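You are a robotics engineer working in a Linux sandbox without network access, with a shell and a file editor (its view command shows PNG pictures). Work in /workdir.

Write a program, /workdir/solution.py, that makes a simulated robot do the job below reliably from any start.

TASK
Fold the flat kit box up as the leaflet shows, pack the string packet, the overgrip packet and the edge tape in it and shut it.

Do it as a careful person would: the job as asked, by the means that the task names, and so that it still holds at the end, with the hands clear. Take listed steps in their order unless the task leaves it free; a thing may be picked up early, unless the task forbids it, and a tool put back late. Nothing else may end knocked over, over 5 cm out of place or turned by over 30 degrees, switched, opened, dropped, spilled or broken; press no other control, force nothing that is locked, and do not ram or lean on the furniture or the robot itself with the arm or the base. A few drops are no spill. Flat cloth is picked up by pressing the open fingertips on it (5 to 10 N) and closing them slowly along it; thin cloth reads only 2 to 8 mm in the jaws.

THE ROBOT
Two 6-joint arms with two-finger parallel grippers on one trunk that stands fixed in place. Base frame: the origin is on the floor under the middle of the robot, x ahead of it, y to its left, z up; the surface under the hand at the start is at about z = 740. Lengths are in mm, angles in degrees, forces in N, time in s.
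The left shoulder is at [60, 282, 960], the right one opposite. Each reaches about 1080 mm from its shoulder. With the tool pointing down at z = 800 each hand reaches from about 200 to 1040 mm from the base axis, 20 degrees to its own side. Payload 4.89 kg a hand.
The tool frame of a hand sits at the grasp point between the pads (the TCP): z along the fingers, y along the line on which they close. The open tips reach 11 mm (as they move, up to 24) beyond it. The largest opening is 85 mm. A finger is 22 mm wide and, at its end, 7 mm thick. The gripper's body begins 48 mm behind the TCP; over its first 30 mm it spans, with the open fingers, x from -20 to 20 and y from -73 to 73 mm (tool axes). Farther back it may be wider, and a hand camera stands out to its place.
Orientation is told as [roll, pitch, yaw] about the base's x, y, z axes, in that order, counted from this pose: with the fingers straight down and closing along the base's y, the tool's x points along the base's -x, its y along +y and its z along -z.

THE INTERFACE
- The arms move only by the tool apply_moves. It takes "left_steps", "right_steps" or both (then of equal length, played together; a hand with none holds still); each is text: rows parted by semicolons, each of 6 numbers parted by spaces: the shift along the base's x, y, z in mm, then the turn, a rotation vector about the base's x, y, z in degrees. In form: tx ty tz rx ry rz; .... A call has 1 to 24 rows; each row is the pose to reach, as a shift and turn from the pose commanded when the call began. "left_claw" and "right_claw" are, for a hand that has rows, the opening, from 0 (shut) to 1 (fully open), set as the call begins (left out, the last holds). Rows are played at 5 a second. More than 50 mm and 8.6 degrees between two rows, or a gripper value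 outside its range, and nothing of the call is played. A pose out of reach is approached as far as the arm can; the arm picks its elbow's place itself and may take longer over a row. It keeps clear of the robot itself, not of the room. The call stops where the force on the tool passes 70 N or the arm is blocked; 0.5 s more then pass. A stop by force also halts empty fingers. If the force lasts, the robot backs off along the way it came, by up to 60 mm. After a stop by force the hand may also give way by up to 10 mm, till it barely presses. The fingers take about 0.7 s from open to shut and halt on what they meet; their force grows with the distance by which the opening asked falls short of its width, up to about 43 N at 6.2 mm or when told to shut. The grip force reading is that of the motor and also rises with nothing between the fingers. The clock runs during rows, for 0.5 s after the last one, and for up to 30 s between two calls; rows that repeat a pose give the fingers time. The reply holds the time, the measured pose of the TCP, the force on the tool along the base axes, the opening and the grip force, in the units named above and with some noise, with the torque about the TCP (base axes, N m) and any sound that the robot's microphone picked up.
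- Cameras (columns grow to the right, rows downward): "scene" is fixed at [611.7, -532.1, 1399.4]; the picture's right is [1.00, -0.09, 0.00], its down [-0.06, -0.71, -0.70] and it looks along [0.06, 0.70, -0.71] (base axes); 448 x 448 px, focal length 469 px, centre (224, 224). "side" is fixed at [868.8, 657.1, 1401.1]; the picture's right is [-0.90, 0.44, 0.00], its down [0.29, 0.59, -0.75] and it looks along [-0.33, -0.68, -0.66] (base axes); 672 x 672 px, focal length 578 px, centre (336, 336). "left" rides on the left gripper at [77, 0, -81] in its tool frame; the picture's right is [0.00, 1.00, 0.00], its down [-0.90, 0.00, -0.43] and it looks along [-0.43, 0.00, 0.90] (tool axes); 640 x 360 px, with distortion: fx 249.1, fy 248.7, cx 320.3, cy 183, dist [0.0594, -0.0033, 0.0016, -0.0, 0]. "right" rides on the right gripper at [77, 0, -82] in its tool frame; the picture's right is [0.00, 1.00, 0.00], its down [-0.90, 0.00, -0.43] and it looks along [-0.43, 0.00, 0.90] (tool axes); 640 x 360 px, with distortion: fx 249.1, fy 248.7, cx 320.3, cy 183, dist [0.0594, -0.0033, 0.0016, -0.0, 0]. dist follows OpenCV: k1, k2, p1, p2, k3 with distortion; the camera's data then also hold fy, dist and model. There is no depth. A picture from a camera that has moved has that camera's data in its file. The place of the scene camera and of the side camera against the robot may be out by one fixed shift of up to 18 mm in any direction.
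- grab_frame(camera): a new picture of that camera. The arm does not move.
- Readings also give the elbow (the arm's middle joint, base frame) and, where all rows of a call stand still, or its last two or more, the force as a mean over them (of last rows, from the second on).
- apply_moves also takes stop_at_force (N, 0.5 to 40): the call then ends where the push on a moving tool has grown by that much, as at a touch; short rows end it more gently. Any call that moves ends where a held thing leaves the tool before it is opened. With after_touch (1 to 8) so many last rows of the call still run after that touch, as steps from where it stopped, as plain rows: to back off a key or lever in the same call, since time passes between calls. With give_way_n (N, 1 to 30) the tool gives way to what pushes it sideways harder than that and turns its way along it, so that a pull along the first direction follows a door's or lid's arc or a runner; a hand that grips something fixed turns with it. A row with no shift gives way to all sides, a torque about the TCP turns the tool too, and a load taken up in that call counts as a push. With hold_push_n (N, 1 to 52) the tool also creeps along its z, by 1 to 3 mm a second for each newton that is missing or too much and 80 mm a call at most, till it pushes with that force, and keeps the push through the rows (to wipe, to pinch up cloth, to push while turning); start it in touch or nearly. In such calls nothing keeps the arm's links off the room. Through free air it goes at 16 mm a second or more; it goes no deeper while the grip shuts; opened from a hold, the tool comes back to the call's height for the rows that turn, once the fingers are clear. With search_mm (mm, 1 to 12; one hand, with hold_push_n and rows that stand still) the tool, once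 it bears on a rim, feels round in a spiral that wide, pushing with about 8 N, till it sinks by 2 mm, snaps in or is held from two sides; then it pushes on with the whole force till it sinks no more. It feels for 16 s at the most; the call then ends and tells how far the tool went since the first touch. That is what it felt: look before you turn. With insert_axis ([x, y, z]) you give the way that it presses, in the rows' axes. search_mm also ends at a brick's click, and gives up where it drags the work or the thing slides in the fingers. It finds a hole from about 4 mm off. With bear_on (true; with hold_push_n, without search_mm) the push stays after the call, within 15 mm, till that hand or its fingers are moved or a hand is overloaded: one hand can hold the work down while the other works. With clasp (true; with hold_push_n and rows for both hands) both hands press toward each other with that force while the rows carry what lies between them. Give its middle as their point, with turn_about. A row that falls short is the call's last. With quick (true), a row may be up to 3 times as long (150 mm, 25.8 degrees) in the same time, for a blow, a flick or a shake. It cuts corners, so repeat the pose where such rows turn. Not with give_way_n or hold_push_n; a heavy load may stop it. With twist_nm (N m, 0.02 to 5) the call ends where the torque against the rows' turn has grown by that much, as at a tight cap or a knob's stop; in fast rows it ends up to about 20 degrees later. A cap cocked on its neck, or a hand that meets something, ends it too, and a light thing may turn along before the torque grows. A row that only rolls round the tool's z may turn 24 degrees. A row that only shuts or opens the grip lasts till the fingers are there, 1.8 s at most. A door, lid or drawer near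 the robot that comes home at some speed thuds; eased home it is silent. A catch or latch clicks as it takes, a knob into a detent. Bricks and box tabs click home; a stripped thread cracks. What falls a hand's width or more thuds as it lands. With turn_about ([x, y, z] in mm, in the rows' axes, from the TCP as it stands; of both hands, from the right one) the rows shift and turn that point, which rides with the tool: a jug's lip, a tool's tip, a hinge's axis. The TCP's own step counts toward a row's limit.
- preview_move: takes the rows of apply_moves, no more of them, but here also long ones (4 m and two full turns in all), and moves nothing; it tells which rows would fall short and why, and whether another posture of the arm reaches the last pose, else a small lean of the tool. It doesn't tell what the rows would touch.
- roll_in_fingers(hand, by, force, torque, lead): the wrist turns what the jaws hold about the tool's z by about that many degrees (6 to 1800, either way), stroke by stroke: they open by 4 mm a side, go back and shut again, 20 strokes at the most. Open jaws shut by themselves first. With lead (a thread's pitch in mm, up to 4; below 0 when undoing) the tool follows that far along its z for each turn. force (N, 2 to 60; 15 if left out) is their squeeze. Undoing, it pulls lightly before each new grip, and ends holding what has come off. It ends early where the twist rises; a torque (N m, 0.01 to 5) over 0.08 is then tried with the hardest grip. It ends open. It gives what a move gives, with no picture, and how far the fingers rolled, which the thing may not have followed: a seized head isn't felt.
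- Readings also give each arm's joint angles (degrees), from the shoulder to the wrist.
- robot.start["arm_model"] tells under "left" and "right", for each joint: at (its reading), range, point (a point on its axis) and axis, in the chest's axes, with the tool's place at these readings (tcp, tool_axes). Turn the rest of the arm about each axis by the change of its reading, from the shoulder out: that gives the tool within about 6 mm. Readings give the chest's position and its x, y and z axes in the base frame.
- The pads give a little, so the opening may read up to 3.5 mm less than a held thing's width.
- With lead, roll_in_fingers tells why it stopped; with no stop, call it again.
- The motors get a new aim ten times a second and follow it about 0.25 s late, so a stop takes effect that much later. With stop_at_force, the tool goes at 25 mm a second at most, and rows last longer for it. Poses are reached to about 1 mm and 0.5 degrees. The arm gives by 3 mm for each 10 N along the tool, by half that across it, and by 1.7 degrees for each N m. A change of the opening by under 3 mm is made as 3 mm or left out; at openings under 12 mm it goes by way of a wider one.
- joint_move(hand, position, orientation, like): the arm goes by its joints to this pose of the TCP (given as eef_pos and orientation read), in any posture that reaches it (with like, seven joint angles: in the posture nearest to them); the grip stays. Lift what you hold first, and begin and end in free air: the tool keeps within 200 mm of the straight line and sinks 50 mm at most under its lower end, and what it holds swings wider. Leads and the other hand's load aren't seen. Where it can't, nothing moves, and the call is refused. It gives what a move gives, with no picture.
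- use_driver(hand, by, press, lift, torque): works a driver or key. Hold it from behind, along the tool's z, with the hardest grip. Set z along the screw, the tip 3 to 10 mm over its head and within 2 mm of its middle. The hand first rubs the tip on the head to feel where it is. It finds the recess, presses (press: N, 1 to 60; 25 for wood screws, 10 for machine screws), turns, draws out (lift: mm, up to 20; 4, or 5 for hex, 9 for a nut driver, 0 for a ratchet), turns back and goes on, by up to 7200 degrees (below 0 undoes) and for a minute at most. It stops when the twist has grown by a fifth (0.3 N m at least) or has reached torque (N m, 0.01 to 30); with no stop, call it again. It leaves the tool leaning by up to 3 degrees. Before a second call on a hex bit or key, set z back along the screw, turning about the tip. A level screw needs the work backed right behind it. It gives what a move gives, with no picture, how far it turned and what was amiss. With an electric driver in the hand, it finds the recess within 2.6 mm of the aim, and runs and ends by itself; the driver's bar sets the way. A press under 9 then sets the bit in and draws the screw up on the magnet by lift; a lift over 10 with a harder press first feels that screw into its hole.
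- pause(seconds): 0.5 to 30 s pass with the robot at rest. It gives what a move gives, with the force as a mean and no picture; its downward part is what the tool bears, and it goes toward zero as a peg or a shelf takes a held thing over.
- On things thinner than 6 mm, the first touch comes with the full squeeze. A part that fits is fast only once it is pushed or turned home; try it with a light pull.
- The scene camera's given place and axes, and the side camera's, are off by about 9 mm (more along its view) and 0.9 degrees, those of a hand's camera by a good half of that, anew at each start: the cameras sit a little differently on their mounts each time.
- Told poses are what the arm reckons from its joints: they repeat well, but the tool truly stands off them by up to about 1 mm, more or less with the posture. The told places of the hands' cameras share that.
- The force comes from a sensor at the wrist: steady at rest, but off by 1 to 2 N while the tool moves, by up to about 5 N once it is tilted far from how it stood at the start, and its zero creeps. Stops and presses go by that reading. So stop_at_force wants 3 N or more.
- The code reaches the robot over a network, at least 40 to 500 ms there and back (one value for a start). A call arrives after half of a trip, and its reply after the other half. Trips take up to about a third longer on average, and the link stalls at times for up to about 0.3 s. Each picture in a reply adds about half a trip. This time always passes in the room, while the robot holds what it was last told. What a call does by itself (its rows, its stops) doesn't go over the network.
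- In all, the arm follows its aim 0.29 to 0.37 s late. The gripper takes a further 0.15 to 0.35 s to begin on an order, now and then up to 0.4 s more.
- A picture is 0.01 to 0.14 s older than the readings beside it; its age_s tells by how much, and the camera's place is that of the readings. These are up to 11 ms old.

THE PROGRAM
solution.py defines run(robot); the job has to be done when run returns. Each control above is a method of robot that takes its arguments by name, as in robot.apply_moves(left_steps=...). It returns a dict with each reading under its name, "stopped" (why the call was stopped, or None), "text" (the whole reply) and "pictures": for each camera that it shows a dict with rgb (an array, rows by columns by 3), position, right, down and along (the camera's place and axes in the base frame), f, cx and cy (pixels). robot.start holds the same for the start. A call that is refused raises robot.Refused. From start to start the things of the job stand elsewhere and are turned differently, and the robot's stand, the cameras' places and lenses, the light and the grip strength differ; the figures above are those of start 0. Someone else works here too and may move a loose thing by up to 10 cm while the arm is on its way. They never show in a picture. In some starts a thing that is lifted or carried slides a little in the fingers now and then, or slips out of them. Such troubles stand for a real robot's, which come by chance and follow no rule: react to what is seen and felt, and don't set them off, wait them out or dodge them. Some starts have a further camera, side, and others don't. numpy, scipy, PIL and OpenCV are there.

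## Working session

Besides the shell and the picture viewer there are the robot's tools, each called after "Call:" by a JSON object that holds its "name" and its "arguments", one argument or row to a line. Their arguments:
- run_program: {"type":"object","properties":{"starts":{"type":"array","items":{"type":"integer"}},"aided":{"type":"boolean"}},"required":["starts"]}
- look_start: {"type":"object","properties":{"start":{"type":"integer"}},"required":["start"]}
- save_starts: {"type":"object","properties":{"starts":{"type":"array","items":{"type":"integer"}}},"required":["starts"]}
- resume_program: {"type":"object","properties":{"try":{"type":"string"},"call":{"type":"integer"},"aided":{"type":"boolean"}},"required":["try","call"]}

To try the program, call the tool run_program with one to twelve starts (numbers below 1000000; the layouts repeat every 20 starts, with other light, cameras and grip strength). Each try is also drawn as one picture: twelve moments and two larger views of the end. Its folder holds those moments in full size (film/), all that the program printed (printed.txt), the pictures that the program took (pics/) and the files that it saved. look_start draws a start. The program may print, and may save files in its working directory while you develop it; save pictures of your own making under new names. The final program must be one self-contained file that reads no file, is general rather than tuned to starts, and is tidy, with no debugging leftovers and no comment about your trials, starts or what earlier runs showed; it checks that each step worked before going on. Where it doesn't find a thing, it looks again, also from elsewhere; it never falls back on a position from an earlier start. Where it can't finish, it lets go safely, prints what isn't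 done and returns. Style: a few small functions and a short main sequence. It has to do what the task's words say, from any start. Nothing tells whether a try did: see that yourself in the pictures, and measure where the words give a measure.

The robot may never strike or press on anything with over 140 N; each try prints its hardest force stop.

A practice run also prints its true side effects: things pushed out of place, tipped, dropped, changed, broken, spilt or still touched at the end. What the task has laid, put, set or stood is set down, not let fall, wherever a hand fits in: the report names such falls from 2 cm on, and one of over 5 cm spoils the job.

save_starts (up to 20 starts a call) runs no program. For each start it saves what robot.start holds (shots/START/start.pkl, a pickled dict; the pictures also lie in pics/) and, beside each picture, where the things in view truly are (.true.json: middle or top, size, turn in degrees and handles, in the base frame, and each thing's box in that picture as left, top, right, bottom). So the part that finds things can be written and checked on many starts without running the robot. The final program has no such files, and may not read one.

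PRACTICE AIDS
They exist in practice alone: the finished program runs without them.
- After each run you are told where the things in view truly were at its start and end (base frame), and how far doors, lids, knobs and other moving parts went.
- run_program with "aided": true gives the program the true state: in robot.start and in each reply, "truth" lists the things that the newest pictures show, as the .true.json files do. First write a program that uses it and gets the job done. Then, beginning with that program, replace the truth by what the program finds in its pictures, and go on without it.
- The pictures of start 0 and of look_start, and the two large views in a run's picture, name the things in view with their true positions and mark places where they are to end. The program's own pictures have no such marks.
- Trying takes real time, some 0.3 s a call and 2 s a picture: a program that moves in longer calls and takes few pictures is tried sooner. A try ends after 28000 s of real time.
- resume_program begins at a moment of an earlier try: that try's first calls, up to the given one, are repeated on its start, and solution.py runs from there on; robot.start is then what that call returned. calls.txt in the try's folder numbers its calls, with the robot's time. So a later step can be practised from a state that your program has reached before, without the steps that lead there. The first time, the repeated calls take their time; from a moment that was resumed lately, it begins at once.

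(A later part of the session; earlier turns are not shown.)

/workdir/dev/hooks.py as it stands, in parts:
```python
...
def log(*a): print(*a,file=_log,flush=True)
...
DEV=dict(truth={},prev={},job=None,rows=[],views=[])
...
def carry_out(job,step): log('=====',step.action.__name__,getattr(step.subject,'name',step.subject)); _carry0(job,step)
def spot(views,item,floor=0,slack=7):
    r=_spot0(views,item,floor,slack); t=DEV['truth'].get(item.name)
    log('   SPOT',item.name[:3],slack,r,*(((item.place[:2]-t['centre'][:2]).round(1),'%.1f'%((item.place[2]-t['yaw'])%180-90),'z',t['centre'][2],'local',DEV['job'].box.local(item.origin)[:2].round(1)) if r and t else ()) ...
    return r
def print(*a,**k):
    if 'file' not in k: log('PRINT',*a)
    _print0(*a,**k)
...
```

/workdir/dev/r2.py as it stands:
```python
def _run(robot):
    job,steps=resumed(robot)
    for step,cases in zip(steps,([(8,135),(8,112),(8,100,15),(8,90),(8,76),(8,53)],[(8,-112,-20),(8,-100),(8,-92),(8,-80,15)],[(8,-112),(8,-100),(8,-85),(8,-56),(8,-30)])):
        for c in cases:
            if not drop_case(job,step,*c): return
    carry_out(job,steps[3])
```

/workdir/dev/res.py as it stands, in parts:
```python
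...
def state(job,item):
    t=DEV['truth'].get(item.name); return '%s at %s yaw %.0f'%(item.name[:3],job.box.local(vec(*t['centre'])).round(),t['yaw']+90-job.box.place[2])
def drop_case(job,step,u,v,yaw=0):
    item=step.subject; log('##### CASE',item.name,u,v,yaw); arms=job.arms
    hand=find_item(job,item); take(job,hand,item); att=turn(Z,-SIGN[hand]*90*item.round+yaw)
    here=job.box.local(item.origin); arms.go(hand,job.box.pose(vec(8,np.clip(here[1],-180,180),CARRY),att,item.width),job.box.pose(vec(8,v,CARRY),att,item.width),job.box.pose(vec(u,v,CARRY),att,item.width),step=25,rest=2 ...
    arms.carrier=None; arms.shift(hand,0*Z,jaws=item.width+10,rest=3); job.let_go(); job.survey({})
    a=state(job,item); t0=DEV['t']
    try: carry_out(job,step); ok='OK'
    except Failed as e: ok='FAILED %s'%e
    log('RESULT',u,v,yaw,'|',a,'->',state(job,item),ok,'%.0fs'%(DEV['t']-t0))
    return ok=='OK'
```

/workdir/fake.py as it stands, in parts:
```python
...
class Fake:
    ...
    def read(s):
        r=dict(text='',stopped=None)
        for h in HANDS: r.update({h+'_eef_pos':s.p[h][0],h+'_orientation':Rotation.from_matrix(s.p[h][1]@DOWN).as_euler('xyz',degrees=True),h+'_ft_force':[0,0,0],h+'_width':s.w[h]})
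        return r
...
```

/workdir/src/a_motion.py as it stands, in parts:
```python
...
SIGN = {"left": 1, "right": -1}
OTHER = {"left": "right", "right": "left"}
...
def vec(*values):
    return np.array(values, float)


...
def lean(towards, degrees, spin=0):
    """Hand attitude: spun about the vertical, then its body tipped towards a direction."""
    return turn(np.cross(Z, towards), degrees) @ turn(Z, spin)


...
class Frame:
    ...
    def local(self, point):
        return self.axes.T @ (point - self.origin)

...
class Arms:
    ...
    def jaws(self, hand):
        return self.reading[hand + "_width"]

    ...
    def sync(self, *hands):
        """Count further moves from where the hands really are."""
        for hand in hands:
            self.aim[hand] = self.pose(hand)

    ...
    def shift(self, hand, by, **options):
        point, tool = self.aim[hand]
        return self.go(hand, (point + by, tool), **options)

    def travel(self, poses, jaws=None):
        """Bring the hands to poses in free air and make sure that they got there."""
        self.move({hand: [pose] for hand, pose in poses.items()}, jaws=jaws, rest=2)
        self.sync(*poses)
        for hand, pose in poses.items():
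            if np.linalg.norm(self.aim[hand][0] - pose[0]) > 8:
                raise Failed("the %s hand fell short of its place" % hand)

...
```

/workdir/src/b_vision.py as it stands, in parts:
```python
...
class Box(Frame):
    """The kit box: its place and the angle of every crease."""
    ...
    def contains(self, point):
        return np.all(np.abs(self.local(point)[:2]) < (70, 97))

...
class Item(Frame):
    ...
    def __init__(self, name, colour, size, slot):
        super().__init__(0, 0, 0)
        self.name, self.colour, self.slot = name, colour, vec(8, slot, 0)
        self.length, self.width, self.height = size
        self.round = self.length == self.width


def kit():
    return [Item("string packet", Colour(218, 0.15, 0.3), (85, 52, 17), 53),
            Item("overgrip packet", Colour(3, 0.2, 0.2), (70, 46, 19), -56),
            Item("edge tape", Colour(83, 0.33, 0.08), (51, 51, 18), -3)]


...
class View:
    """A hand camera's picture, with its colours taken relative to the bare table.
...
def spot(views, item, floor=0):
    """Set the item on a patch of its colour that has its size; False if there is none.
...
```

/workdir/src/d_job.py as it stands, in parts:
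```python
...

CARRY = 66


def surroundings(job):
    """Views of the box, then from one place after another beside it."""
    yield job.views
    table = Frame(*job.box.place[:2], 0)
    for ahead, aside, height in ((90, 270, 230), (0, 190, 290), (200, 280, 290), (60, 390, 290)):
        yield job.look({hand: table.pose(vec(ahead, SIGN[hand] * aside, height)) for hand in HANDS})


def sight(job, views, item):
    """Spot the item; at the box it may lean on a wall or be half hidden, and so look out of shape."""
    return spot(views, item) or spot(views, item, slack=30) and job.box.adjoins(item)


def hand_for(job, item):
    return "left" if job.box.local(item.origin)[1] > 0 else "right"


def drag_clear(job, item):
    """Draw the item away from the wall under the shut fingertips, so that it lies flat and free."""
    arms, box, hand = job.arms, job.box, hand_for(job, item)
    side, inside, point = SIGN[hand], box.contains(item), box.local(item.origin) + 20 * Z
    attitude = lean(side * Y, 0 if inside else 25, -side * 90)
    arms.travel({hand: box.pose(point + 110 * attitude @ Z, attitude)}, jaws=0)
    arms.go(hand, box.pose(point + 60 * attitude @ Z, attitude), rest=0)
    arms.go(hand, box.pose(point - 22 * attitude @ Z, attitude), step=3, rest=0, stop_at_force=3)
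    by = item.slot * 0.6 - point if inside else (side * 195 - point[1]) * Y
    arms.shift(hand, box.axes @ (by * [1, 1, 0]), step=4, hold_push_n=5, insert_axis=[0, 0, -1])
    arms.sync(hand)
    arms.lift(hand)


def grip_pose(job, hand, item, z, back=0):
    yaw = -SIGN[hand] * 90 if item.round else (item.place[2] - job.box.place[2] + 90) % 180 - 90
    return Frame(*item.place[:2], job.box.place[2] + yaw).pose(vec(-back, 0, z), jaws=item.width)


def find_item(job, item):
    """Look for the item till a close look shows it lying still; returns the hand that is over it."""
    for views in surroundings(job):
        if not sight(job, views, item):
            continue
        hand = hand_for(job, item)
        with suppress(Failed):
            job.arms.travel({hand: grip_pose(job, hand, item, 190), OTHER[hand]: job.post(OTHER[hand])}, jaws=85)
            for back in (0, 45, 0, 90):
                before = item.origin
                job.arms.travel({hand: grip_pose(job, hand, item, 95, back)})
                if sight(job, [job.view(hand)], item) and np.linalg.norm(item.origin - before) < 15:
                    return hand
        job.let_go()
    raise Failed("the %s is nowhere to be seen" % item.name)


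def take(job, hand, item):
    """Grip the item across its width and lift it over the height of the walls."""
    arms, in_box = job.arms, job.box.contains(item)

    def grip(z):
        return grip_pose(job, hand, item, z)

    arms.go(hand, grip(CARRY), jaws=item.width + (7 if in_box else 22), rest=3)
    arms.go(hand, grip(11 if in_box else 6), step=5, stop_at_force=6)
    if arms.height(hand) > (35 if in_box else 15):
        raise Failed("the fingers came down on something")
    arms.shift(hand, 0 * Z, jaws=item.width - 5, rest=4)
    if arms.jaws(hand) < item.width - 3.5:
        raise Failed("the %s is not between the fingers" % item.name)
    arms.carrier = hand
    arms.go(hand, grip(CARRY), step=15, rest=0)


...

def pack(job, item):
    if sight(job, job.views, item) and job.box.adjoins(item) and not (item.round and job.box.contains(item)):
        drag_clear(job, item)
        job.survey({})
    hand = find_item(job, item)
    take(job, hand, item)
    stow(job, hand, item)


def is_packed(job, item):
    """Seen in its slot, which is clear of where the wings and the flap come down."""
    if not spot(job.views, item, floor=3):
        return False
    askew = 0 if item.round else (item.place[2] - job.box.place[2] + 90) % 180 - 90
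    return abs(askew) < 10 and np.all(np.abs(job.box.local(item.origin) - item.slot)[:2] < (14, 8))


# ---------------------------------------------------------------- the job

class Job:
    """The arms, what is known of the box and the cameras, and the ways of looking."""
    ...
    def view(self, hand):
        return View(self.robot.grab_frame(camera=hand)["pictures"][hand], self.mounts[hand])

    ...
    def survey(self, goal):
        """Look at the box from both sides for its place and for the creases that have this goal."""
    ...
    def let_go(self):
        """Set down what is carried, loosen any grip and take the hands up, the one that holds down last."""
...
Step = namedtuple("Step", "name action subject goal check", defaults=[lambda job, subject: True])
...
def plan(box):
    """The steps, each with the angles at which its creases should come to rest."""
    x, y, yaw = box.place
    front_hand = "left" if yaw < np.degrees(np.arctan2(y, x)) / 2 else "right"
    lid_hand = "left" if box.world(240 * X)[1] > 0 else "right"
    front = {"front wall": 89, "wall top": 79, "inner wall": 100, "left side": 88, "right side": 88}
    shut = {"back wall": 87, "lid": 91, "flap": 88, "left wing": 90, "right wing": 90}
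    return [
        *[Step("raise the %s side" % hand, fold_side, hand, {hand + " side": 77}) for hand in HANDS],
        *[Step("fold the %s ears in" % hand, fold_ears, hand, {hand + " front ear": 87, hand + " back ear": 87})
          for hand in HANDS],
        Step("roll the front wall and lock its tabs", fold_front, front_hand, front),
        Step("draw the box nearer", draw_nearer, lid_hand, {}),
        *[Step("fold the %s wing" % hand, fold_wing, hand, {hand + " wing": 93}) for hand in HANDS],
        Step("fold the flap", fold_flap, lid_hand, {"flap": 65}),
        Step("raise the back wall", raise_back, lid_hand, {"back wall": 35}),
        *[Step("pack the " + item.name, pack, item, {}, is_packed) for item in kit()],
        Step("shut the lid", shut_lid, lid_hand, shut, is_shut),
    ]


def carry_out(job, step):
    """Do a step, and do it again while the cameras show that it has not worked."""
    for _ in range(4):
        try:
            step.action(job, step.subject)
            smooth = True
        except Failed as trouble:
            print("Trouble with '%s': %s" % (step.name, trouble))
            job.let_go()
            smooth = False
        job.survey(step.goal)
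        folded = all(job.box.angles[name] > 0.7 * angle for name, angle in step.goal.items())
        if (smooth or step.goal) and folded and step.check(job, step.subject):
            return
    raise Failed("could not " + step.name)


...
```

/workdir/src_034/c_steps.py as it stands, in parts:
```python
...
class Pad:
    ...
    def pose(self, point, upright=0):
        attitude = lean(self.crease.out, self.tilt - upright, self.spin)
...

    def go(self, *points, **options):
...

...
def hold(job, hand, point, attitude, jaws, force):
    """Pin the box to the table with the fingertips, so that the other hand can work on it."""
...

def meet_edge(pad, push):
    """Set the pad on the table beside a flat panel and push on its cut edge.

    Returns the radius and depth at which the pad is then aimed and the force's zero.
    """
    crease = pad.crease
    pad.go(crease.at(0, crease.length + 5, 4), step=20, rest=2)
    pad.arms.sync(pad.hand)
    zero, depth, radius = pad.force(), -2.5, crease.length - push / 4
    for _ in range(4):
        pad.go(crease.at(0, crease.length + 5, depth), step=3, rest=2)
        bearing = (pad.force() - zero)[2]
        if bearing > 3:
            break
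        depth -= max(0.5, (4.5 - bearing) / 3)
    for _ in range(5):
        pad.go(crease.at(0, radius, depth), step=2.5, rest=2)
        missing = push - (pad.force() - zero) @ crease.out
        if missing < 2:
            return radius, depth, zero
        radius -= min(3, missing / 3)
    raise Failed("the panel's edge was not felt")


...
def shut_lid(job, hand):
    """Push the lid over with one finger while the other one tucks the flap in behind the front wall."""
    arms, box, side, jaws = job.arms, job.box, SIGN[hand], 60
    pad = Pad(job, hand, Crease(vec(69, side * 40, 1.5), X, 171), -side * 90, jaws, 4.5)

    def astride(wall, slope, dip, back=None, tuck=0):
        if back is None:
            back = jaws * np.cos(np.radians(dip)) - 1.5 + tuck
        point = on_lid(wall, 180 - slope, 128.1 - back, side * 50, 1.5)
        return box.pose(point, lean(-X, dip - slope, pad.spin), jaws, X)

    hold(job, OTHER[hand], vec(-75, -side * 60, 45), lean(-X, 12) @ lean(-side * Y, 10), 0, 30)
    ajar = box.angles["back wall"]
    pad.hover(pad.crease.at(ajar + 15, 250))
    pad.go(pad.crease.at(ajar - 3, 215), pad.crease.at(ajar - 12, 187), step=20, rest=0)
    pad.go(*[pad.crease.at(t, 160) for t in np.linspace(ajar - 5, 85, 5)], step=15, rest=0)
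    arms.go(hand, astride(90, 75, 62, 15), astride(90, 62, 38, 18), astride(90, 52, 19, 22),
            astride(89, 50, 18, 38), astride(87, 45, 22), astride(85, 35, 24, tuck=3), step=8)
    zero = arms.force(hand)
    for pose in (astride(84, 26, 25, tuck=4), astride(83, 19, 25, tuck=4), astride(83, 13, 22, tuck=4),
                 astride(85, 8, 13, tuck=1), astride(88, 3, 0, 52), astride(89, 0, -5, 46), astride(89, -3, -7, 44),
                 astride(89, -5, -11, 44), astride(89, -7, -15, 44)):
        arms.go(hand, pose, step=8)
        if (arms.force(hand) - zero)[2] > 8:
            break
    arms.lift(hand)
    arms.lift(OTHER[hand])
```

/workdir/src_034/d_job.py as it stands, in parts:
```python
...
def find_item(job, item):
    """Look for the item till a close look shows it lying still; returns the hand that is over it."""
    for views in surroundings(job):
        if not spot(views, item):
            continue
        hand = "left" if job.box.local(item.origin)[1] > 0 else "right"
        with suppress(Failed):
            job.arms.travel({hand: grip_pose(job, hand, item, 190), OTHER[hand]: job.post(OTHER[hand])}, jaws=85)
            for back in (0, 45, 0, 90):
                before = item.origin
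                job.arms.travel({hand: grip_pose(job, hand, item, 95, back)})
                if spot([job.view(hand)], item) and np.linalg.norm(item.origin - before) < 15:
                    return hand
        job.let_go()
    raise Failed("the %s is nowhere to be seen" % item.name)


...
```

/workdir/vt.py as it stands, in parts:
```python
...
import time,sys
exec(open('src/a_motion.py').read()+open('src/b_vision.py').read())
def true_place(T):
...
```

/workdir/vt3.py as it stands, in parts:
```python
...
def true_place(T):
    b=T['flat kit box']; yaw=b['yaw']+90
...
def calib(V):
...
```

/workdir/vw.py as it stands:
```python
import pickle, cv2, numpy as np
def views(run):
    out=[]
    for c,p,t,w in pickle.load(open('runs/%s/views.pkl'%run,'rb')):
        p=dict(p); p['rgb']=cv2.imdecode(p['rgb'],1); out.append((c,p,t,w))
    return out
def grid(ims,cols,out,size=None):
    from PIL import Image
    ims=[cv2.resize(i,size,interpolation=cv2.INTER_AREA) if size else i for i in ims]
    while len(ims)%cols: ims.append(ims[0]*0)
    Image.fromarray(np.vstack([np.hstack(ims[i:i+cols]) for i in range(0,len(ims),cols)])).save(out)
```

View /tmp/g.png

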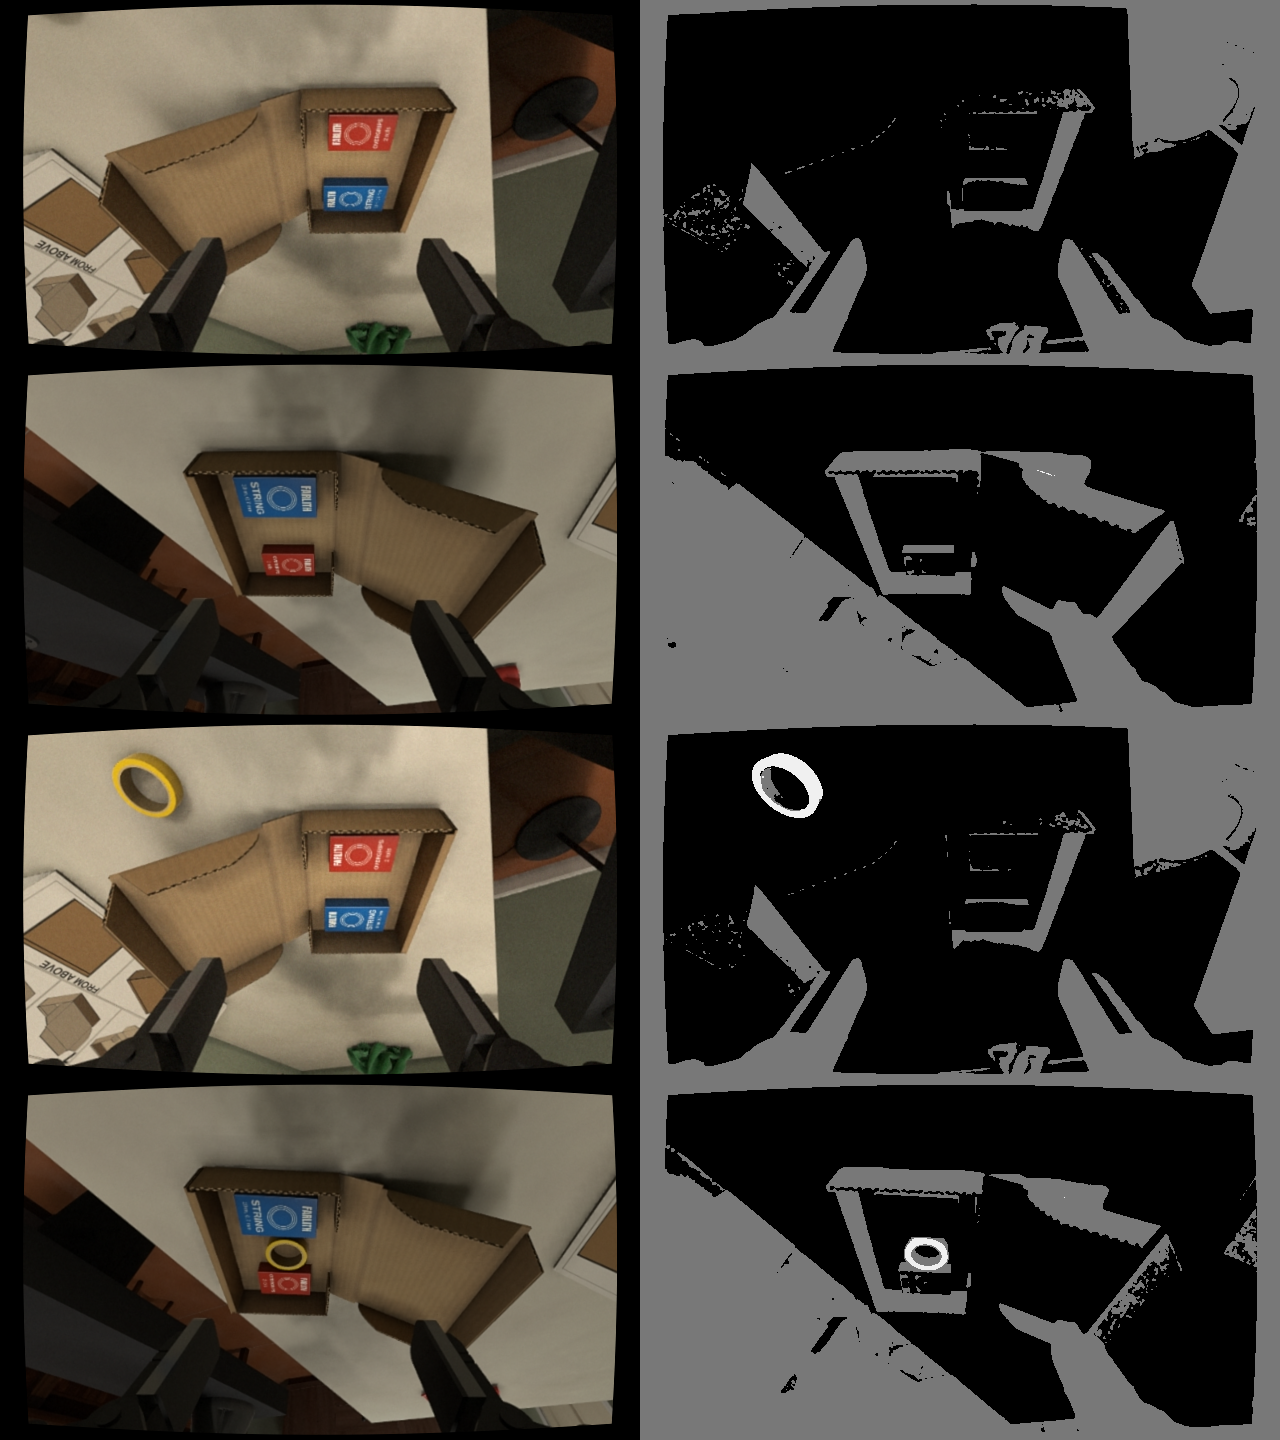

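```bash
cd /workdir && python3 - <<'E'
s=open('src/d_job.py').read()
a=s.index('def sight(job'); b=s.index('def grip_pose')
s=s[:a]+'''def hand_for(job, item):
    return "left" if job.box.local(item.origin)[1] > 0 else "right"


def drag_clear(job, item, level):
    """Draw the item away from the wall under the shut fingertips, so that it lies flat and free."""
    arms, box, hand = job.arms, job.box, hand_for(job, item)
    side, inside, point = SIGN[hand], box.contains(item.origin), box.local(item.origin) + level * Z
    attitude = lean(side * Y, 10 if inside else 25, -side * 90)
    by = item.slot / 2 - point if inside else (side * 195 - point[1]) * Y
    if inside:
        hold_front(job, OTHER[hand])
    arms.travel({hand: box.pose(point + 100 * attitude @ Z, attitude)}, jaws=0)
    arms.go(hand, box.pose(point + 45 * attitude @ Z, attitude), rest=0)
    arms.go(hand, box.pose(point - (level - 4) * attitude @ Z, attitude), step=3, rest=0, stop_at_force=3)
    push = dict(hold_push_n=6, insert_axis=[0, 0, -1])
    arms.shift(hand, 0 * Z, rest=5, **push)
    arms.sync(hand)
    arms.shift(hand, box.axes @ (by * [1, 1, 0]), step=2 if inside else 4, **push)
    job.let_go()


'''+s[b:]
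s=s.replace('''        if not sight(job, views, item):
            continue''','''        if not (spot(views, item) or glimpse(job.views, item, job.box)):
            continue''')
s=s.replace("if sight(job, [job.view(hand)], item) and","if spot([job.view(hand)], item) and")
s=s.replace("job.box.contains(item)\n\n    def grip","job.box.contains(item.origin)\n\n    def grip")
s=s.replace("if arms.jaws(hand) < item.width - 3.5:","if not -3.5 < arms.jaws(hand) - item.width < 1.5:")
a=s.index('def pack(job'); b=s.index('    hand = find_item')
s=s[:a]+'''def pack(job, item):
    """An item that lies against the box, or in it where it has defied the fingers, is first drawn clear."""
    item.tries += 1
    level = glimpse(job.views, item, job.box)
    if level and (level > FLAT or item.tries > 2 or not job.box.contains(item.origin)):
        drag_clear(job, item, level)
        job.survey({})
'''+s[b:]
s=s.replace("    if not spot(job.views, item, floor=3):\n","    if glimpse(job.views, item, job.box) > FLAT or not spot(job.views, item, floor=3):\n")
s=s.replace('"""Seen in its slot, which','"""Seen lying flat in its slot, which')
s=s.replace("CARRY = 66\n","CARRY = 66\nFLAT = 27\n")
s=s.replace("    for _ in range(4):\n        try:","    for _ in range(6):\n        try:")
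open('src/d_job.py','w').write(s)
s=open('src/b_vision.py').read()
s=s.replace("        self.round = self.length == self.width\n","        self.round = self.length == self.width\n        self.tries = 0\n")
open('src/b_vision.py','w').write(s)
s=open('src/c_steps.py').read()
s=s.replace('''def meet_edge(''','''def hold_front(job, hand):
    """Hold on the top of the finished front wall."""
    side = SIGN[hand]
    hold(job, hand, vec(-75, side * 60, 45), lean(-X, 12) @ lean(side * Y, 10), 0, 30)


def meet_edge(''')
s=s.replace("    hold(job, OTHER[hand], vec(-75, -side * 60, 45), lean(-X, 12) @ lean(-side * Y, 10), 0, 30)\n","    hold_front(job, OTHER[hand])\n")
open('src/c_steps.py','w').write(s)
s=open('dev/hooks.py').read()
s=s.replace("def spot(views,item,floor=0,slack=7):\n    r=_spot0(views,item,floor,slack)","def spot(views,item,floor=0):\n    r=_spot0(views,item,floor)").replace("item.name[:3],slack,r,","item.name[:3],r,")
s=s.replace("def print(*a","""_glimpse0=glimpse
def glimpse(views,item,box):
    r=_glimpse0(views,item,box); t=DEV['truth'].get(item.name)
    if r and t: log('   GLIMPSE',item.name[:3],r,(item.place[:2]-t['centre'][:2]).round(1),'z',t['centre'][2],'local',box.local(item.origin)[:2].round(1))
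    return r
def print(*a""")
open('dev/hooks.py','w').write(s)
s=open('dev/r2.py').read()
s=s.replace("a=state(job,item); t0","item.tries=1; a=state(job,item); t0").replace("[(8,135),(8,112),(8,100,15),(8,90),(8,76),(8,53)]","[(8,112),(8,90),(8,76),(8,84,10)]")
open('dev/r2.py','w').write(s)
E
grep -h " take t" runs/03[34]_*/log.txt | head -0; for f in runs/03[34]_*/log.txt; do grep -h "^take" $f | awk '{for(i=1;i<=NF;i++) if($i ~ /^w[0-9]+$/) printf "%s ",$i} END{print ""}'; done; ./mk3 dev/hooks.py dev/res.py dev/r2.py; cat dev/r2.py | tail -8
```

```text
w74 w74 w52 w52 w68 w68 w46 w46 w73 w73 w51 w51 
w74 w74 w47 w74 w74 w51 w51 w68 w68 w46 w46 w73 w73 w50 w50 
w74 w74 w51 w51 w68 w68 w46 w46 w73 w73 w49 w49 
w74 w74 w51 w51 w68 w68 w45 w45 w73 w73 w50 w50 
w74 w74 w51 w51 w68 w68 w46 w46 w73 w73 w50 w50 
w74 w74 w51 w51 w68 w68 w46 w46 w73 w73 w50 w50 
w74 w74 w51 w51 w68 w68 w46 w46 w73 w73 w46 w73 w73 w51 w51 
w74 w74 w51 w51 w68 w68 w45 w45 w73 w73 w50 w50 
w74 w74 w51 w51 w68 w68 w46 w46 w73 w73 w46 w73 w73 w50 w50 
w74 w74 w51 w51 w68 w68 w45 w45 w73 w73 w51 w51 
w74 w74 w52 w52 w68 w68 w41 w68 w68 w45 w45 w73 w73 w49 w49 
w74 w74 w51 w51 w68 w68 w46 w46 w73 w73 w51 w51 
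w74 w74 w51 w51 w68 w68 w46 w46 w73 w73 w50 w50 
w74 w74 w51 w51 w68 w68 w45 w45 w73 w73 w50 w50 
w74 w74 w52 w52 w68 w68 w46 w46 w73 w73 w51 w51 
w74 w74 w52 w52 w68 w68 w46 w46 w73 w73 w51 w51 
w74 w74 w51 w51 w68 w68 w45 w45 w73 w73 w46 w73 w73 w50 w50 
w74 w74 w51 w51 w68 w68 w46 w46 w73 w73 w51 w51 
w74 w74 w51 w51 w68 w68 w45 w45 w73 w73 w49 w49 
w74 w74 w51 w51 w68 w68 w46 w46 w73 w73 w50 w50 
def _run(robot):
    job,steps=resumed(robot)
    for step,cases in zip(steps,([(8,112),(8,90),(8,76),(8,84,10)],[(8,-112,-20),(8,-100),(8,-92),(8,-80,15)],[(8,-112),(8,-100),(8,-85),(8,-56),(8,-30)])):
        for c in cases:
            if not drop_case(job,step,*c): return
    carry_out(job,steps[3])
```

```bash
cd /workdir && sed -i 's/or glimpse(job.views, item, job.box)):/or glimpse(views, item, job.box)):/' src/d_job.py && ./mk3 dev/hooks.py dev/res.py dev/r2.py && python3 -c "import ast;ast.parse(open('solution.py').read())"
```

```text
(no output)
```

Call:
{"name": "resume_program", "arguments": {
  "try": "034_start40",
  "call": 263,
  "aided": true
}}

```text
start 40: the program ran to its end; ended at 1661 s after 742 calls; force stops 0; side effects: kit tape is still touched; overgrip packet was let fall 2 cm into its place; picture: runs/036_start40/film.png
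truly, at the start (base frame, mm): flat kit box middle [560.0, 107.0, 741.0], turned -99.0 degrees; string packet middle [609.0, 364.0, 748.0], turned -127.0 degrees; flat kit box inside top [562.0, 107.0, 743.0], turned -99.0 degrees; overgrip packet middle [600.0, -195.0, 749.0], turned -121.0 degrees; edge tape middle [686.0, -179.0, 749.0], turned -91.0 degrees; flat kit box left side middle [580.0, 224.0, 741.0], turned to 0.0 degrees (shut 90.0, open 0.0); flat kit box left back ear middle [669.0, 209.0, 741.0], turned to 0.0 degrees (shut 90.0, open 0.0); flat kit box left front ear middle [488.0, 239.0, 741.0], turned to -0.0 degrees (shut 90.0, open 0.0); flat kit box right side middle [541.0, -9.0, 741.0], turned to 0.0 degrees (shut 90.0, open 0.0); flat kit box left lid wing middle [755.0, 185.0, 741.0], turned to 0.0 degrees (shut 90.0, open 0.0); flat kit box right back ear middle [630.0, -24.0, 741.0], turned to 0.0 degrees (shut 90.0, open 0.0); flat kit box right front ear middle [450.0, 6.0, 741.0], turned to -0.0 degrees (shut 90.0, open 0.0); flat kit box back wall middle [650.0, 92.0, 741.0], turned to -0.0 degrees (shut 90.0, open 0.0); flat kit box right lid wing middle [719.0, -29.0, 741.0], turned to 0.0 degrees (shut 90.0, open 0.0)
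truly, at the end (base frame, mm): flat kit box middle [539.0, 122.0, 741.0], turned -96.0 degrees; string packet middle [556.0, 188.0, 751.0], turned 84.0 degrees; flat kit box inside top [541.0, 122.0, 743.0], turned -96.0 degrees; overgrip packet middle [553.0, 134.0, 752.0], turned 84.0 degrees; edge tape middle [579.0, 11.0, 933.0], turned -131.0 degrees; flat kit box right lid wing middle [687.0, 16.0, 808.0], turned to 93.3 degrees (shut 90.0, open 0.0); flat kit box left lid wing middle [705.0, 197.0, 808.0], turned to 93.0 degrees (shut 90.0, open 0.0); flat kit box right back ear middle [599.0, 43.0, 763.0], turned to 86.8 degrees (shut 90.0, open 0.0); flat kit box left back ear middle [613.0, 188.0, 763.0], turned to 86.9 degrees (shut 90.0, open 0.0); flat kit box right side middle [530.0, 26.0, 763.0], turned to 89.1 degrees (shut 90.0, open 0.0); flat kit box left side middle [549.0, 218.0, 763.0], turned to 89.0 degrees (shut 90.0, open 0.0); flat kit box lid middle [701.0, 106.0, 793.0], turned to -1.2 degrees (shut 90.0, open 0.0); flat kit box back wall middle [627.0, 113.0, 752.0], turned to 29.4 degrees (shut 90.0, open 0.0); flat kit box wall top middle [473.0, 128.0, 785.0], turned to 87.9 degrees (shut 90.0, open 0.0); flat kit box lid flap middle [756.0, 101.0, 840.0], turned to 65.2 degrees (shut 90.0, open 0.0); flat kit box inner wall middle [477.0, 128.0, 764.0], turned to 91.2 degrees (shut 90.0, open 0.0)
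truly, parts that move: flat kit box left side turns from 90 (shut) to 0 (open) degrees: 0 at the start, 0 to 89.1 on the way, 89 at the end; flat kit box left back ear turns from 90 (shut) to 0 (open) degrees: 0 at the start, 0 to 87.4 on the way, 86.9 at the end; flat kit box left front ear turns from 90 (shut) to 0 (open) degrees: -0 at the start, -0 to 89.5 on the way, 89.5 at the end; flat kit box right side turns from 90 (shut) to 0 (open) degrees: 0 at the start, 0 to 89.4 on the way, 89.1 at the end; flat kit box left lid wing turns from 90 (shut) to 0 (open) degrees: 0 at the start, 0 to 93.2 on the way, 93 at the end; flat kit box right back ear turns from 90 (shut) to 0 (open) degrees: 0 at the start, 0 to 87.1 on the way, 86.8 at the end; flat kit box right front ear turns from 90 (shut) to 0 (open) degrees: -0 at the start, -0 to 89.5 on the way, 89.5 at the end; flat kit box back wall turns from 90 (shut) to 0 (open) degrees: -0 at the start, -0 to 35 on the way, 29.4 at the end
Trouble with 'pack the overgrip packet': the overgrip packet is not between the fingers
Trouble with 'pack the overgrip packet': the fingers came down on something
Trouble with 'pack the overgrip packet': the overgrip packet is nowhere to be seen
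Trouble with 'pack the overgrip packet': the overgrip packet is nowhere to be seen
Trouble with 'pack the edge tape': the fingers came down on something
Trouble with 'pack the edge tape': the edge tape is nowhere to be seen
Trouble with 'pack the edge tape': the edge tape is nowhere to be seen
Trouble with 'pack the edge tape': the edge tape is nowhere to be seen
Trouble with 'pack the edge tape': the edge tape is nowhere to be seen
Trouble with 'pack the edge tape': the edge tape is nowhere to be seen
```

```bash
cd /workdir && grep RESULT runs/036_start40/log.txt; grep -n "#####" runs/036_start40/log.txt; tail -3 runs/036_start40/printed.txt; awk '/##### CASE edge/{p=1} p' runs/036_start40/log.txt | grep -v "^survey\|^surround\|^lift\|SPOT edg False" | cut -c1-200 | head -90
```

```text
RESULT 8 112 0 | str at [  7. 169.   8.] yaw 181 -> str at [ 8. 53. 11.] yaw 180 OK 28s
RESULT 8 90 0 | str at [ 6. 39. 11.] yaw -1 -> str at [ 8. 53. 11.] yaw 0 OK 27s
RESULT 8 76 0 | str at [ 6. 71. 27.] yaw -1 -> str at [ 6. 53. 11.] yaw 1 OK 63s
RESULT 8 84 10 | str at [17. 27. 11.] yaw 186 -> str at [ 7. 52. 11.] yaw 180 OK 60s
RESULT 8 -112 -20 | ove at [ -10. -160.    9.] yaw 168 -> ove at [  8. -57.  12.] yaw 179 OK 29s
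RESULT 8 -100 0 | ove at [   5. -114.   23.] yaw 0 -> ove at [  7. -57.  12.] yaw 0 OK 94s
RESULT 8 -92 0 | ove at [  5. -80.  26.] yaw 87 -> ove at [  6. -56.  12.] yaw 180 OK 113s
RESULT 8 -80 15 | ove at [ -2. -56.  26.] yaw 261 -> ove at [  5. -56.  12.] yaw 180 OK 279s
RESULT 8 -112 0 | edg at [   5. -119.   26.] yaw 26 -> edg at [ 8. -4. 12.] yaw 22 OK 47s
RESULT 8 -100 0 | edg at [  8. -60.  31.] yaw 17 -> edg at [  49. -108.  193.] yaw -36 FAILED could not pack the edge tape 176s
3:##### CASE string packet 8 112 0
38:##### CASE string packet 8 90 0
74:##### CASE string packet 8 76 0
127:##### CASE string packet 8 84 10
180:##### CASE overgrip packet 8 -112 -20
215:##### CASE overgrip packet 8 -100 0
285:##### CASE overgrip packet 8 -92 0
368:##### CASE overgrip packet 8 -80 15
584:##### CASE edge tape 8 -112 0
633:##### CASE edge tape 8 -100 0
Trouble with 'pack the edge tape': the edge tape is nowhere to be seen
Trouble with 'pack the edge tape': the edge tape is nowhere to be seen
Trouble with 'pack the edge tape': the edge tape is nowhere to be seen
##### CASE edge tape 8 -112 0
   SPOT edg True [0.7 1.6] 75.6 z 749.0 local [ 218.2 -245.8]
find_item<drop_case t1394 r(218.0 -245.7 199.9) F(0.1 0.7 -0.6) w85 l(49.8 109.6 189.9) F(0.5 -0.1 -0.8) w85 | 
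find_item<drop_case t1395 r(218.8 -245.4 104.2) F(0.1 0.5 -0.5) w85 | 
   SPOT edg True [0.3 0.3] 78.7 z 749.0 local [ 218.1 -247.1]
take<drop_case t1397 r(217.6 -247.8 71.9) F(-0.1 0.5 -1.0) w73 | 
take<drop_case t1400 r(217.8 -247.7 10.9) F(0.4 0.2 -0.2) w73 | 
take<drop_case t1402 r(217.7 -247.7 5.3) F(-0.0 0.1 -0.4) w50 | 
take<drop_case t1404 r(217.6 -247.8 65.7) F(0.2 0.2 -1.4) w50 | edg(216.9 -247.7 69.0)y12
drop_case t1408 r(7.3 -112.3 65.9) F(0.7 -0.4 -1.2) w50 | edg(7.3 -112.2 70.0)y12
drop_case t1409 r(7.4 -112.3 68.3) F(0.6 0.0 -1.1) w61 | edg(5.8 -119.7 26.0)y26
let_go<drop_case t1411 r(7.4 -112.2 70.9) F(0.2 -0.2 -1.1) w71 | 
SURVEY t1416 [525.3 108.1 -12. ] err [ 0.5 -0.8] 0.1 m 0.78 BW=32/31
===== pack edge tape
   GLIMPSE edg 19 [-0.4  7.3] z 766.0 local [   3.5 -111.5]
drag_clear<pack t1418 r(4.2 -153.8 109.6) F(0.7 -0.9 -1.3) w0 | 
drag_clear<pack t1419 r(2.9 -130.4 59.7) F(0.5 -1.1 -1.9) w0 | 
drag_clear<pack t1424 r(3.0 -105.5 5.6) F(0.7 -1.1 -1.6) w0 | box(526.0 114.0 -12.8) str(6.5 59.5 11.0)y180 ove(5.2 -50.1 12.0)y179
drag_clear<pack t1425 r(3.1 -105.6 5.0) F(-0.7 -1.7 5.3) w0 | 
drag_clear<pack t1430 r(4.4 -187.3 5.1) F(0.6 5.0 6.6) w0 | edg(3.6 -187.4 9.0)y17
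let_go<drag_clear t1433 r(4.6 -187.0 6.2) F(1.1 0.3 0.7) w9 | 
   HEARD : thud
SURVEY t1437 [526.8 114.1 -12.7] err [0.8 0.3] 0.1 m 0.81 BW=33/31
   SPOT edg True [1.1 0.2] 69.0 z 749.0 local [  29.3 -151.3]
find_item<pack t1440 r(29.0 -152.0 199.5) F(0.3 0.9 -1.0) w85 l(49.7 109.6 189.9) F(1.0 -0.1 -0.3) w85 | 
find_item<pack t1441 r(29.3 -151.3 104.8) F(-0.0 0.5 -0.8) w85 | 
   SPOT edg True [ 0.5 -0.1] -21.9 z 749.0 local [  28.7 -151.6]
take<pack t1443 r(28.5 -151.3 71.0) F(0.5 0.2 -0.5) w73 | 
take<pack t1446 r(28.9 -151.1 11.0) F(0.3 0.2 0.0) w73 | 
take<pack t1448 r(28.9 -151.0 5.6) F(0.2 0.2 -0.3) w50 | 
take<pack t1450 r(28.3 -151.4 65.6) F(0.0 0.4 -1.4) w50 | edg(28.5 -152.6 69.0)y22
stow<pack t1452 r(8.0 -3.1 65.4) F(0.3 -0.0 -1.1) w50 | edg(8.3 -4.4 69.0)y22
stow<pack t1454 r(8.0 -3.2 65.5) F(0.1 0.1 -1.0) w50 | 
stow<pack t1458 r(8.2 -2.2 8.5) F(0.2 0.9 0.1) w50 | edg(8.1 -3.4 12.0)y22
stow<pack t1460 r(8.2 -2.3 10.0) F(0.6 0.3 -0.4) w58 | 
stow<pack t1461 r(7.7 -2.9 80.0) F(0.2 0.8 -1.4) w58 | 
SURVEY t1463 [527.  114.3 -12.7] err [0.9 0.5] 0.1 m 0.79 BW=33/31
   GLIMPSE edg 22 [0.  1.9] z 752.0 local [ 7.6 -1.8]
   SPOT edg True [-0.6  1.2] -21.3 z 752.0 local [ 7.1 -2.6]
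RESULT 8 -112 0 | edg at [   5. -119.   26.] yaw 26 -> edg at [ 8. -4. 12.] yaw 22 OK 47s
##### CASE edge tape 8 -100 0
   SPOT edg True [-0.8  5.1] -21.9 z 752.0 local [6.1 1.2]
find_item<drop_case t1465 l(6.1 1.7 200.1) F(0.9 -0.4 -0.9) w85 r(49.6 -109.9 189.9) F(1.0 -0.8 -1.9) w85 | 
find_item<drop_case t1467 l(6.5 1.5 104.7) F(0.9 -0.5 -0.7) w85 | 
   SPOT edg True [-0.7 -1.4] -17.5 z 752.0 local [ 7.6 -5.2]
take<drop_case t1468 l(7.4 -5.5 67.4) F(0.9 -0.6 -0.5) w58 | 
take<drop_case t1472 l(7.8 -5.6 12.4) F(1.4 -0.9 -0.2) w58 | 
take<drop_case t1474 l(7.7 -5.6 10.8) F(1.3 -0.6 -0.3) w50 | 
take<drop_case t1475 l(7.4 -5.5 65.8) F(0.7 -0.5 -1.0) w50 | edg(7.0 -3.9 67.0)y21
drop_case t1476 l(8.1 -59.0 64.7) F(2.9 17.1 -3.3) w50 | edg(7.8 -57.0 66.0)y22
drop_case t1478 l(8.5 -58.6 67.3) F(2.2 16.6 -3.6) w62 | edg(8.4 -59.9 31.0)y17
let_go<drop_case t1480 l(7.8 -58.6 70.0) F(2.6 16.8 -3.5) w72 | 
SURVEY t1485 [527.  114.6 -12.6] err [0.9 0.8] 0.3 m 0.84 BW=32/31
===== pack edge tape
   GLIMPSE edg 40 [1.7 0.9] z 771.0 local [  9.7 -58.9]
hold<hold_front t1489 l(-74.4 59.4 110.3) F(1.1 -0.1 -0.9) w0 | 
hold<hold_front t1491 l(-75.6 60.3 52.9) F(0.9 0.1 -0.9) w0 | 
touch_down<hold t1492 l(-75.0 60.5 44.8) F(0.8 -0.2 0.6) w0 | 
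hold<hold_front t1494 l(-73.7 60.3 43.7) F(-3.0 0.3 30.2) w0 | 
hold<hold_front t1496 l(-73.6 60.3 43.7) F(-0.4 0.5 29.5) w0 | 
drag_clear<pack t1498 r(9.1 -76.9 139.0) F(0.6 0.3 -1.1) w0 | 
drag_clear<pack t1499 r(9.8 -66.6 84.2) F(0.6 0.1 -1.1) w0 | 
drag_clear<pack t1504 r(9.5 -55.8 24.4) F(0.3 0.1 -1.1) w0 | 
drag_clear<pack t1506 r(9.8 -55.7 24.2) F(-2.4 -1.3 6.0) w0 | 
drag_clear<pack t1513 r(5.4 0.8 24.1) F(1.2 -4.4 6.4) w0 | ove(1.1 -0.3 12.0)y184 edg(4.1 -4.8 31.0)y21
let_go<drag_clear t1516 r(5.7 0.5 24.6) F(0.3 -0.0 1.2) w9 | ove(-3.0 -0.2 12.0)y184
   HEARD : thud
SURVEY t1525 [527.  114.5 -12.8] err [-0.1  0.4] 0.1 m 0.81 BW=32/31
   SPOT edg True [-6.9 16.5] -68.1 z 762.0 local [-44.3 -25.3]
find_item<pack t1527 r(-44.4 -25.5 199.7) F(0.6 0.1 -0.9) w85 l(49.7 110.1 189.7) F(1.1 0.2 0.1) w85 | 
find_item<pack t1529 r(-44.3 -25.3 105.2) F(0.1 0.3 -0.5) w85 | 
   SPOT edg True [1.3 6.6] 57.3 z 762.0 local [-34.1 -33.2]
take<pack t1531 r(-34.5 -33.6 67.7) F(0.8 0.6 -0.4) w58 | 
take<pack t1532 r(-34.0 -33.4 47.3) F(0.2 0.3 0.9) w58 | 
PRINT Trouble with 'pack the edge tape': the fingers came down on something
let_go<drop_case t1534 r(-33.9 -33.3 49.7) F(0.3 0.1 -0.8) w68 | 
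SURVEY t1539 [527.3 114.5 -12.8] err [0.2 0.5] 0.1 m 0.80 BW=32/31
   GLIMPSE edg 25 [-0.9  3.6] z 762.0 local [-36.  -36.7]
hold<hold_front t1542 l(-75.2 60.3 110.3) F(1.2 0.6 -0.4) w0 | 
hold<hold_front t1544 l(-75.0 59.8 52.5) F(1.4 0.3 -0.7) w0 | 
touch_down<hold t1546 l(-74.8 60.1 45.1) F(1.1 0.4 0.2) w0 | 
hold<hold_front t1548 l(-73.4 60.1 43.8) F(-3.2 0.1 30.3) w0 | 
hold<hold_front t1549 l(-73.3 60.1 43.8) F(-3.2 0.2 30.4) w0 | 
drag_clear<pack t1551 r(-36.6 -54.1 123.3) F(0.7 -0.0 -0.8) w0 | 
drag_clear<pack t1552 r(-35.2 -44.8 69.3) F(0.8 -0.2 -0.5) w0 | 
drag_clear<pack t1556 r(-36.1 -35.6 20.2) F(0.5 0.0 -1.5) w0 | 
drag_clear<pack t1558 r(-35.0 -35.9 5.1) F(-0.1 -0.6 3.6) w0 | 
drag_clear<pack t1565 r(4.0 -3.2 5.1) F(-4.0 -9.3 6.3) w0 | box(539.0 122.0 -5.8) str(13.3 80.5 12.0)y187 ove(23.2 32.4 13.0)y187 edg(3.0 -10.0 23.0)y-46
let_go<drag_clear t1568 r(4.7 -5.0 6.1) F(1.0 -2.3 -0.6) w7 | 
SURVEY t1577 [539.3 122.7  -5.4] err [0.2 0.8] 0.4 m 0.85 BW=29/29
```

View /workdir/runs/036_start40/film.png

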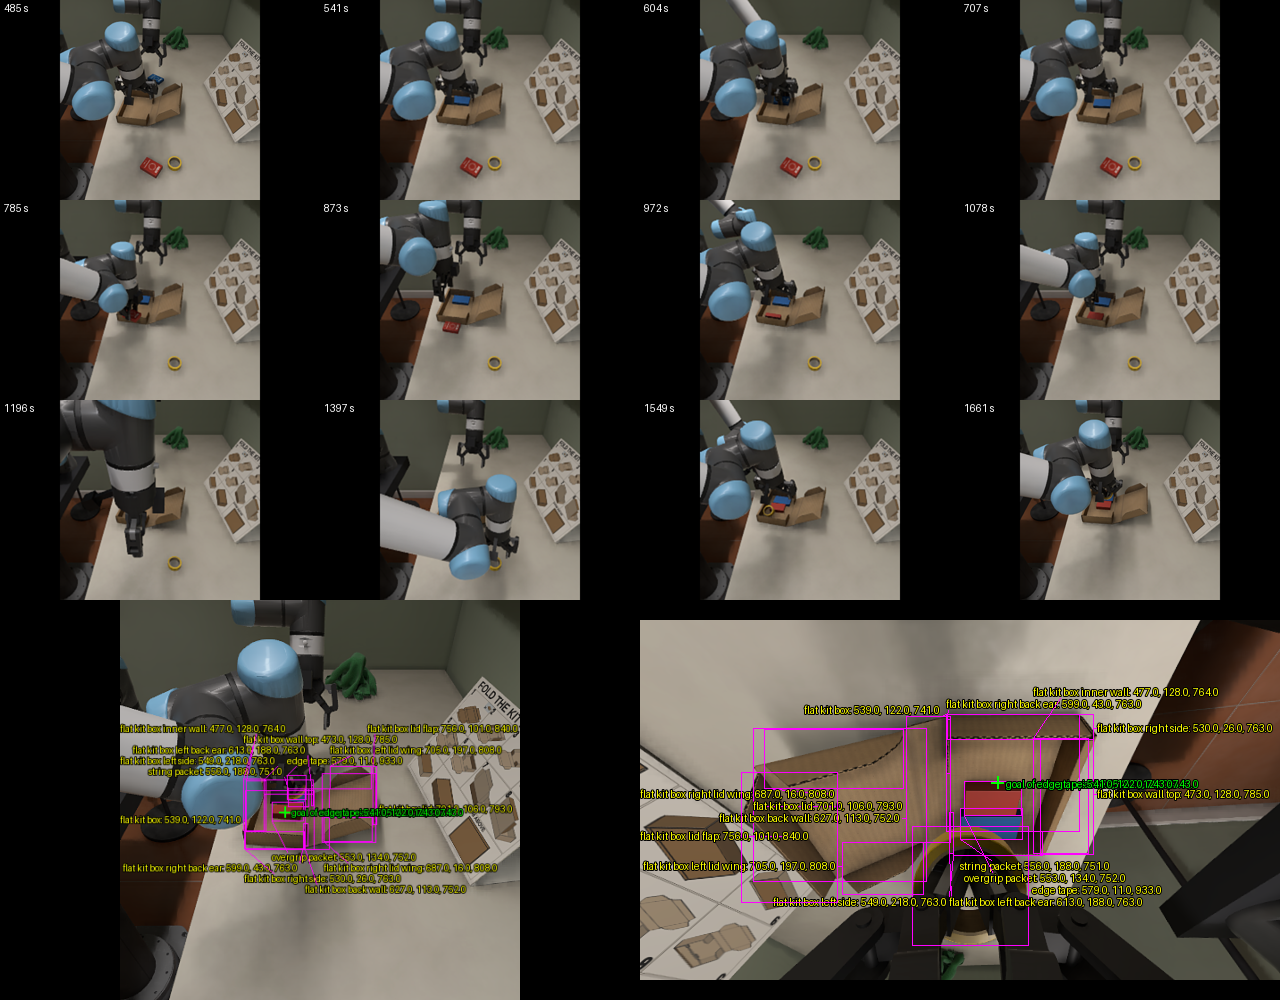

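```bash
cd /workdir && python3 - <<'E'
s=open('src/d_job.py').read()
s=s.replace('''    arms.shift(hand, box.axes @ (by * [1, 1, 0]), step=2 if inside else 4, **push)
    job.let_go()
''','''    arms.shift(hand, by, step=2 if inside else 4, **push)
    arms.sync(hand)
    arms.shift(hand, 3 * Z - 6 * by / np.linalg.norm(by), step=3)
    arms.shift(hand, box.axes @ attitude @ (70 * Z), step=8)
    job.let_go()
''')
s=s.replace("    by = item.slot / 2 - point if inside else (side * 195 - point[1]) * Y\n","    by = box.axes @ ((item.slot / 2 - point) * [1, 1, 0] if inside else (side * 195 - point[1]) * Y)\n")
s=s.replace('''    for views in surroundings(job):
        if not (spot(views, item) or glimpse(views, item, job.box)):''','''    def sight(views, roughly):
        return spot(views, item) or roughly and glimpse(views, item, job.box)

    for views in surroundings(job):
        if not sight(views, True):''')
s=s.replace("if spot([job.view(hand)], item) and np","if sight([job.view(hand)], item.round) and np")
s=s.replace("jaws=item.width + (7 if in_box else 22), rest=3)","jaws=item.width + (7 if in_box and not item.round else 22), rest=3)")
a=s.index('def pack(job'); b=s.index('    hand = find_item')
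s=s[:a]+'''def pack(job, item):
    """Whatever lies against the box is first drawn clear, and so is a packet in it that can't be gripped."""
    item.tries += 1
    level = glimpse(job.views, item, job.box)
    awkward = not item.round and (level > FLAT or item.tries > 2)
    if level and (awkward or not job.box.contains(item.origin)):
        drag_clear(job, item, level)
        job.survey({})
'''+s[b:]
s=s.replace('''

# ---------------------------------------------------------------- the job''','''

def all_packed(job, items):
    return all(is_packed(job, item) for item in items)


def repack(job, items):
    """Put back the first item that has been pushed out of its slot meanwhile, if any."""
    for item in items:
        if not is_packed(job, item):
            return pack(job, item)


# ---------------------------------------------------------------- the job''')
s=s.replace('''        *[Step("pack the " + item.name, pack, item, {}, is_packed) for item in kit()],
''','''        *[Step("pack the " + item.name, pack, item, {}, is_packed) for item in items],
        Step("see that all three lie flat in the box", repack, items, {}, all_packed),
''')
s=s.replace("    x, y, yaw = box.place\n","    (x, y, yaw), items = box.place, kit()\n")
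open('src/d_job.py','w').write(s)
E
cat > vt8.py <<'E'
from vt3 import *
import types,glob,os
from multiprocessing import Pool
def one(run):
    V=views(run); 
    import io,contextlib
    with contextlib.redirect_stdout(io.StringIO()): M,W,box=calib(V)
    idx=[i for i,v in enumerate(V) if 'survey' in v[3] and v[0]=='left' and v[2]['lid']['now']<50 and v[2]['back wall']['now']>20]
    out=[]
    for i in idx:
        T=V[i+1][2]; job=types.SimpleNamespace(box=Box(*true_place(T)),views=[View(p,M[c]) for c,p,_,_ in V[i:i+2]])
        s=''
        for it in kit():
            t=T.get(it.name); truth=t is not None and np.abs(job.box.local(vec(*t['centre']))-it.slot)[:2].max()<6
            r=is_packed(job,it); s+=('P' if r else '.') if r==truth else ('!' if truth else '?')
        out.append(s)
    return run+' '+' '.join(out)
runs=[os.path.basename(r) for r in sorted(glob.glob('runs/03[34]_*'))]
with Pool(4) as p: print('\n'.join(p.map(one,runs)))
E
nproc; time python3 vt8.py
```

```text
2
033_start21 ... P.. PP. PPP
033_start23 ... ... P.. PP. PPP
033_start24 ... P.. PP. PPP
033_start25 ... P.. PP. PPP
033_start27 ... P.. PP. PPP
033_start29 ... P.. PP. PPP
033_start31 ... P.. PP. PP. PPP
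033_start32 ... P.. PP. PPP
033_start36 ... P.. PP. PP. PPP
033_start37 ... P.. PP. PPP
033_start38 ... P.. P.. PP. PPP
033_start39 ... P.. PP. PPP
034_start40 ... P.. PP. PPP
034_start42 ... P.. PP. PPP
034_start46 ... P.. PP. PPP
034_start48 ... P.. PP. PPP
034_start50 ... P.. PP. PP. PPP PPP PPP PPP
034_start53 ... P.. PP. PPP
034_start54 ... P.. PP. PPP
034_start55 ... P.. PP. PPP
real	0m26.518s
user	0m49.554s
sys	0m2.173s
```

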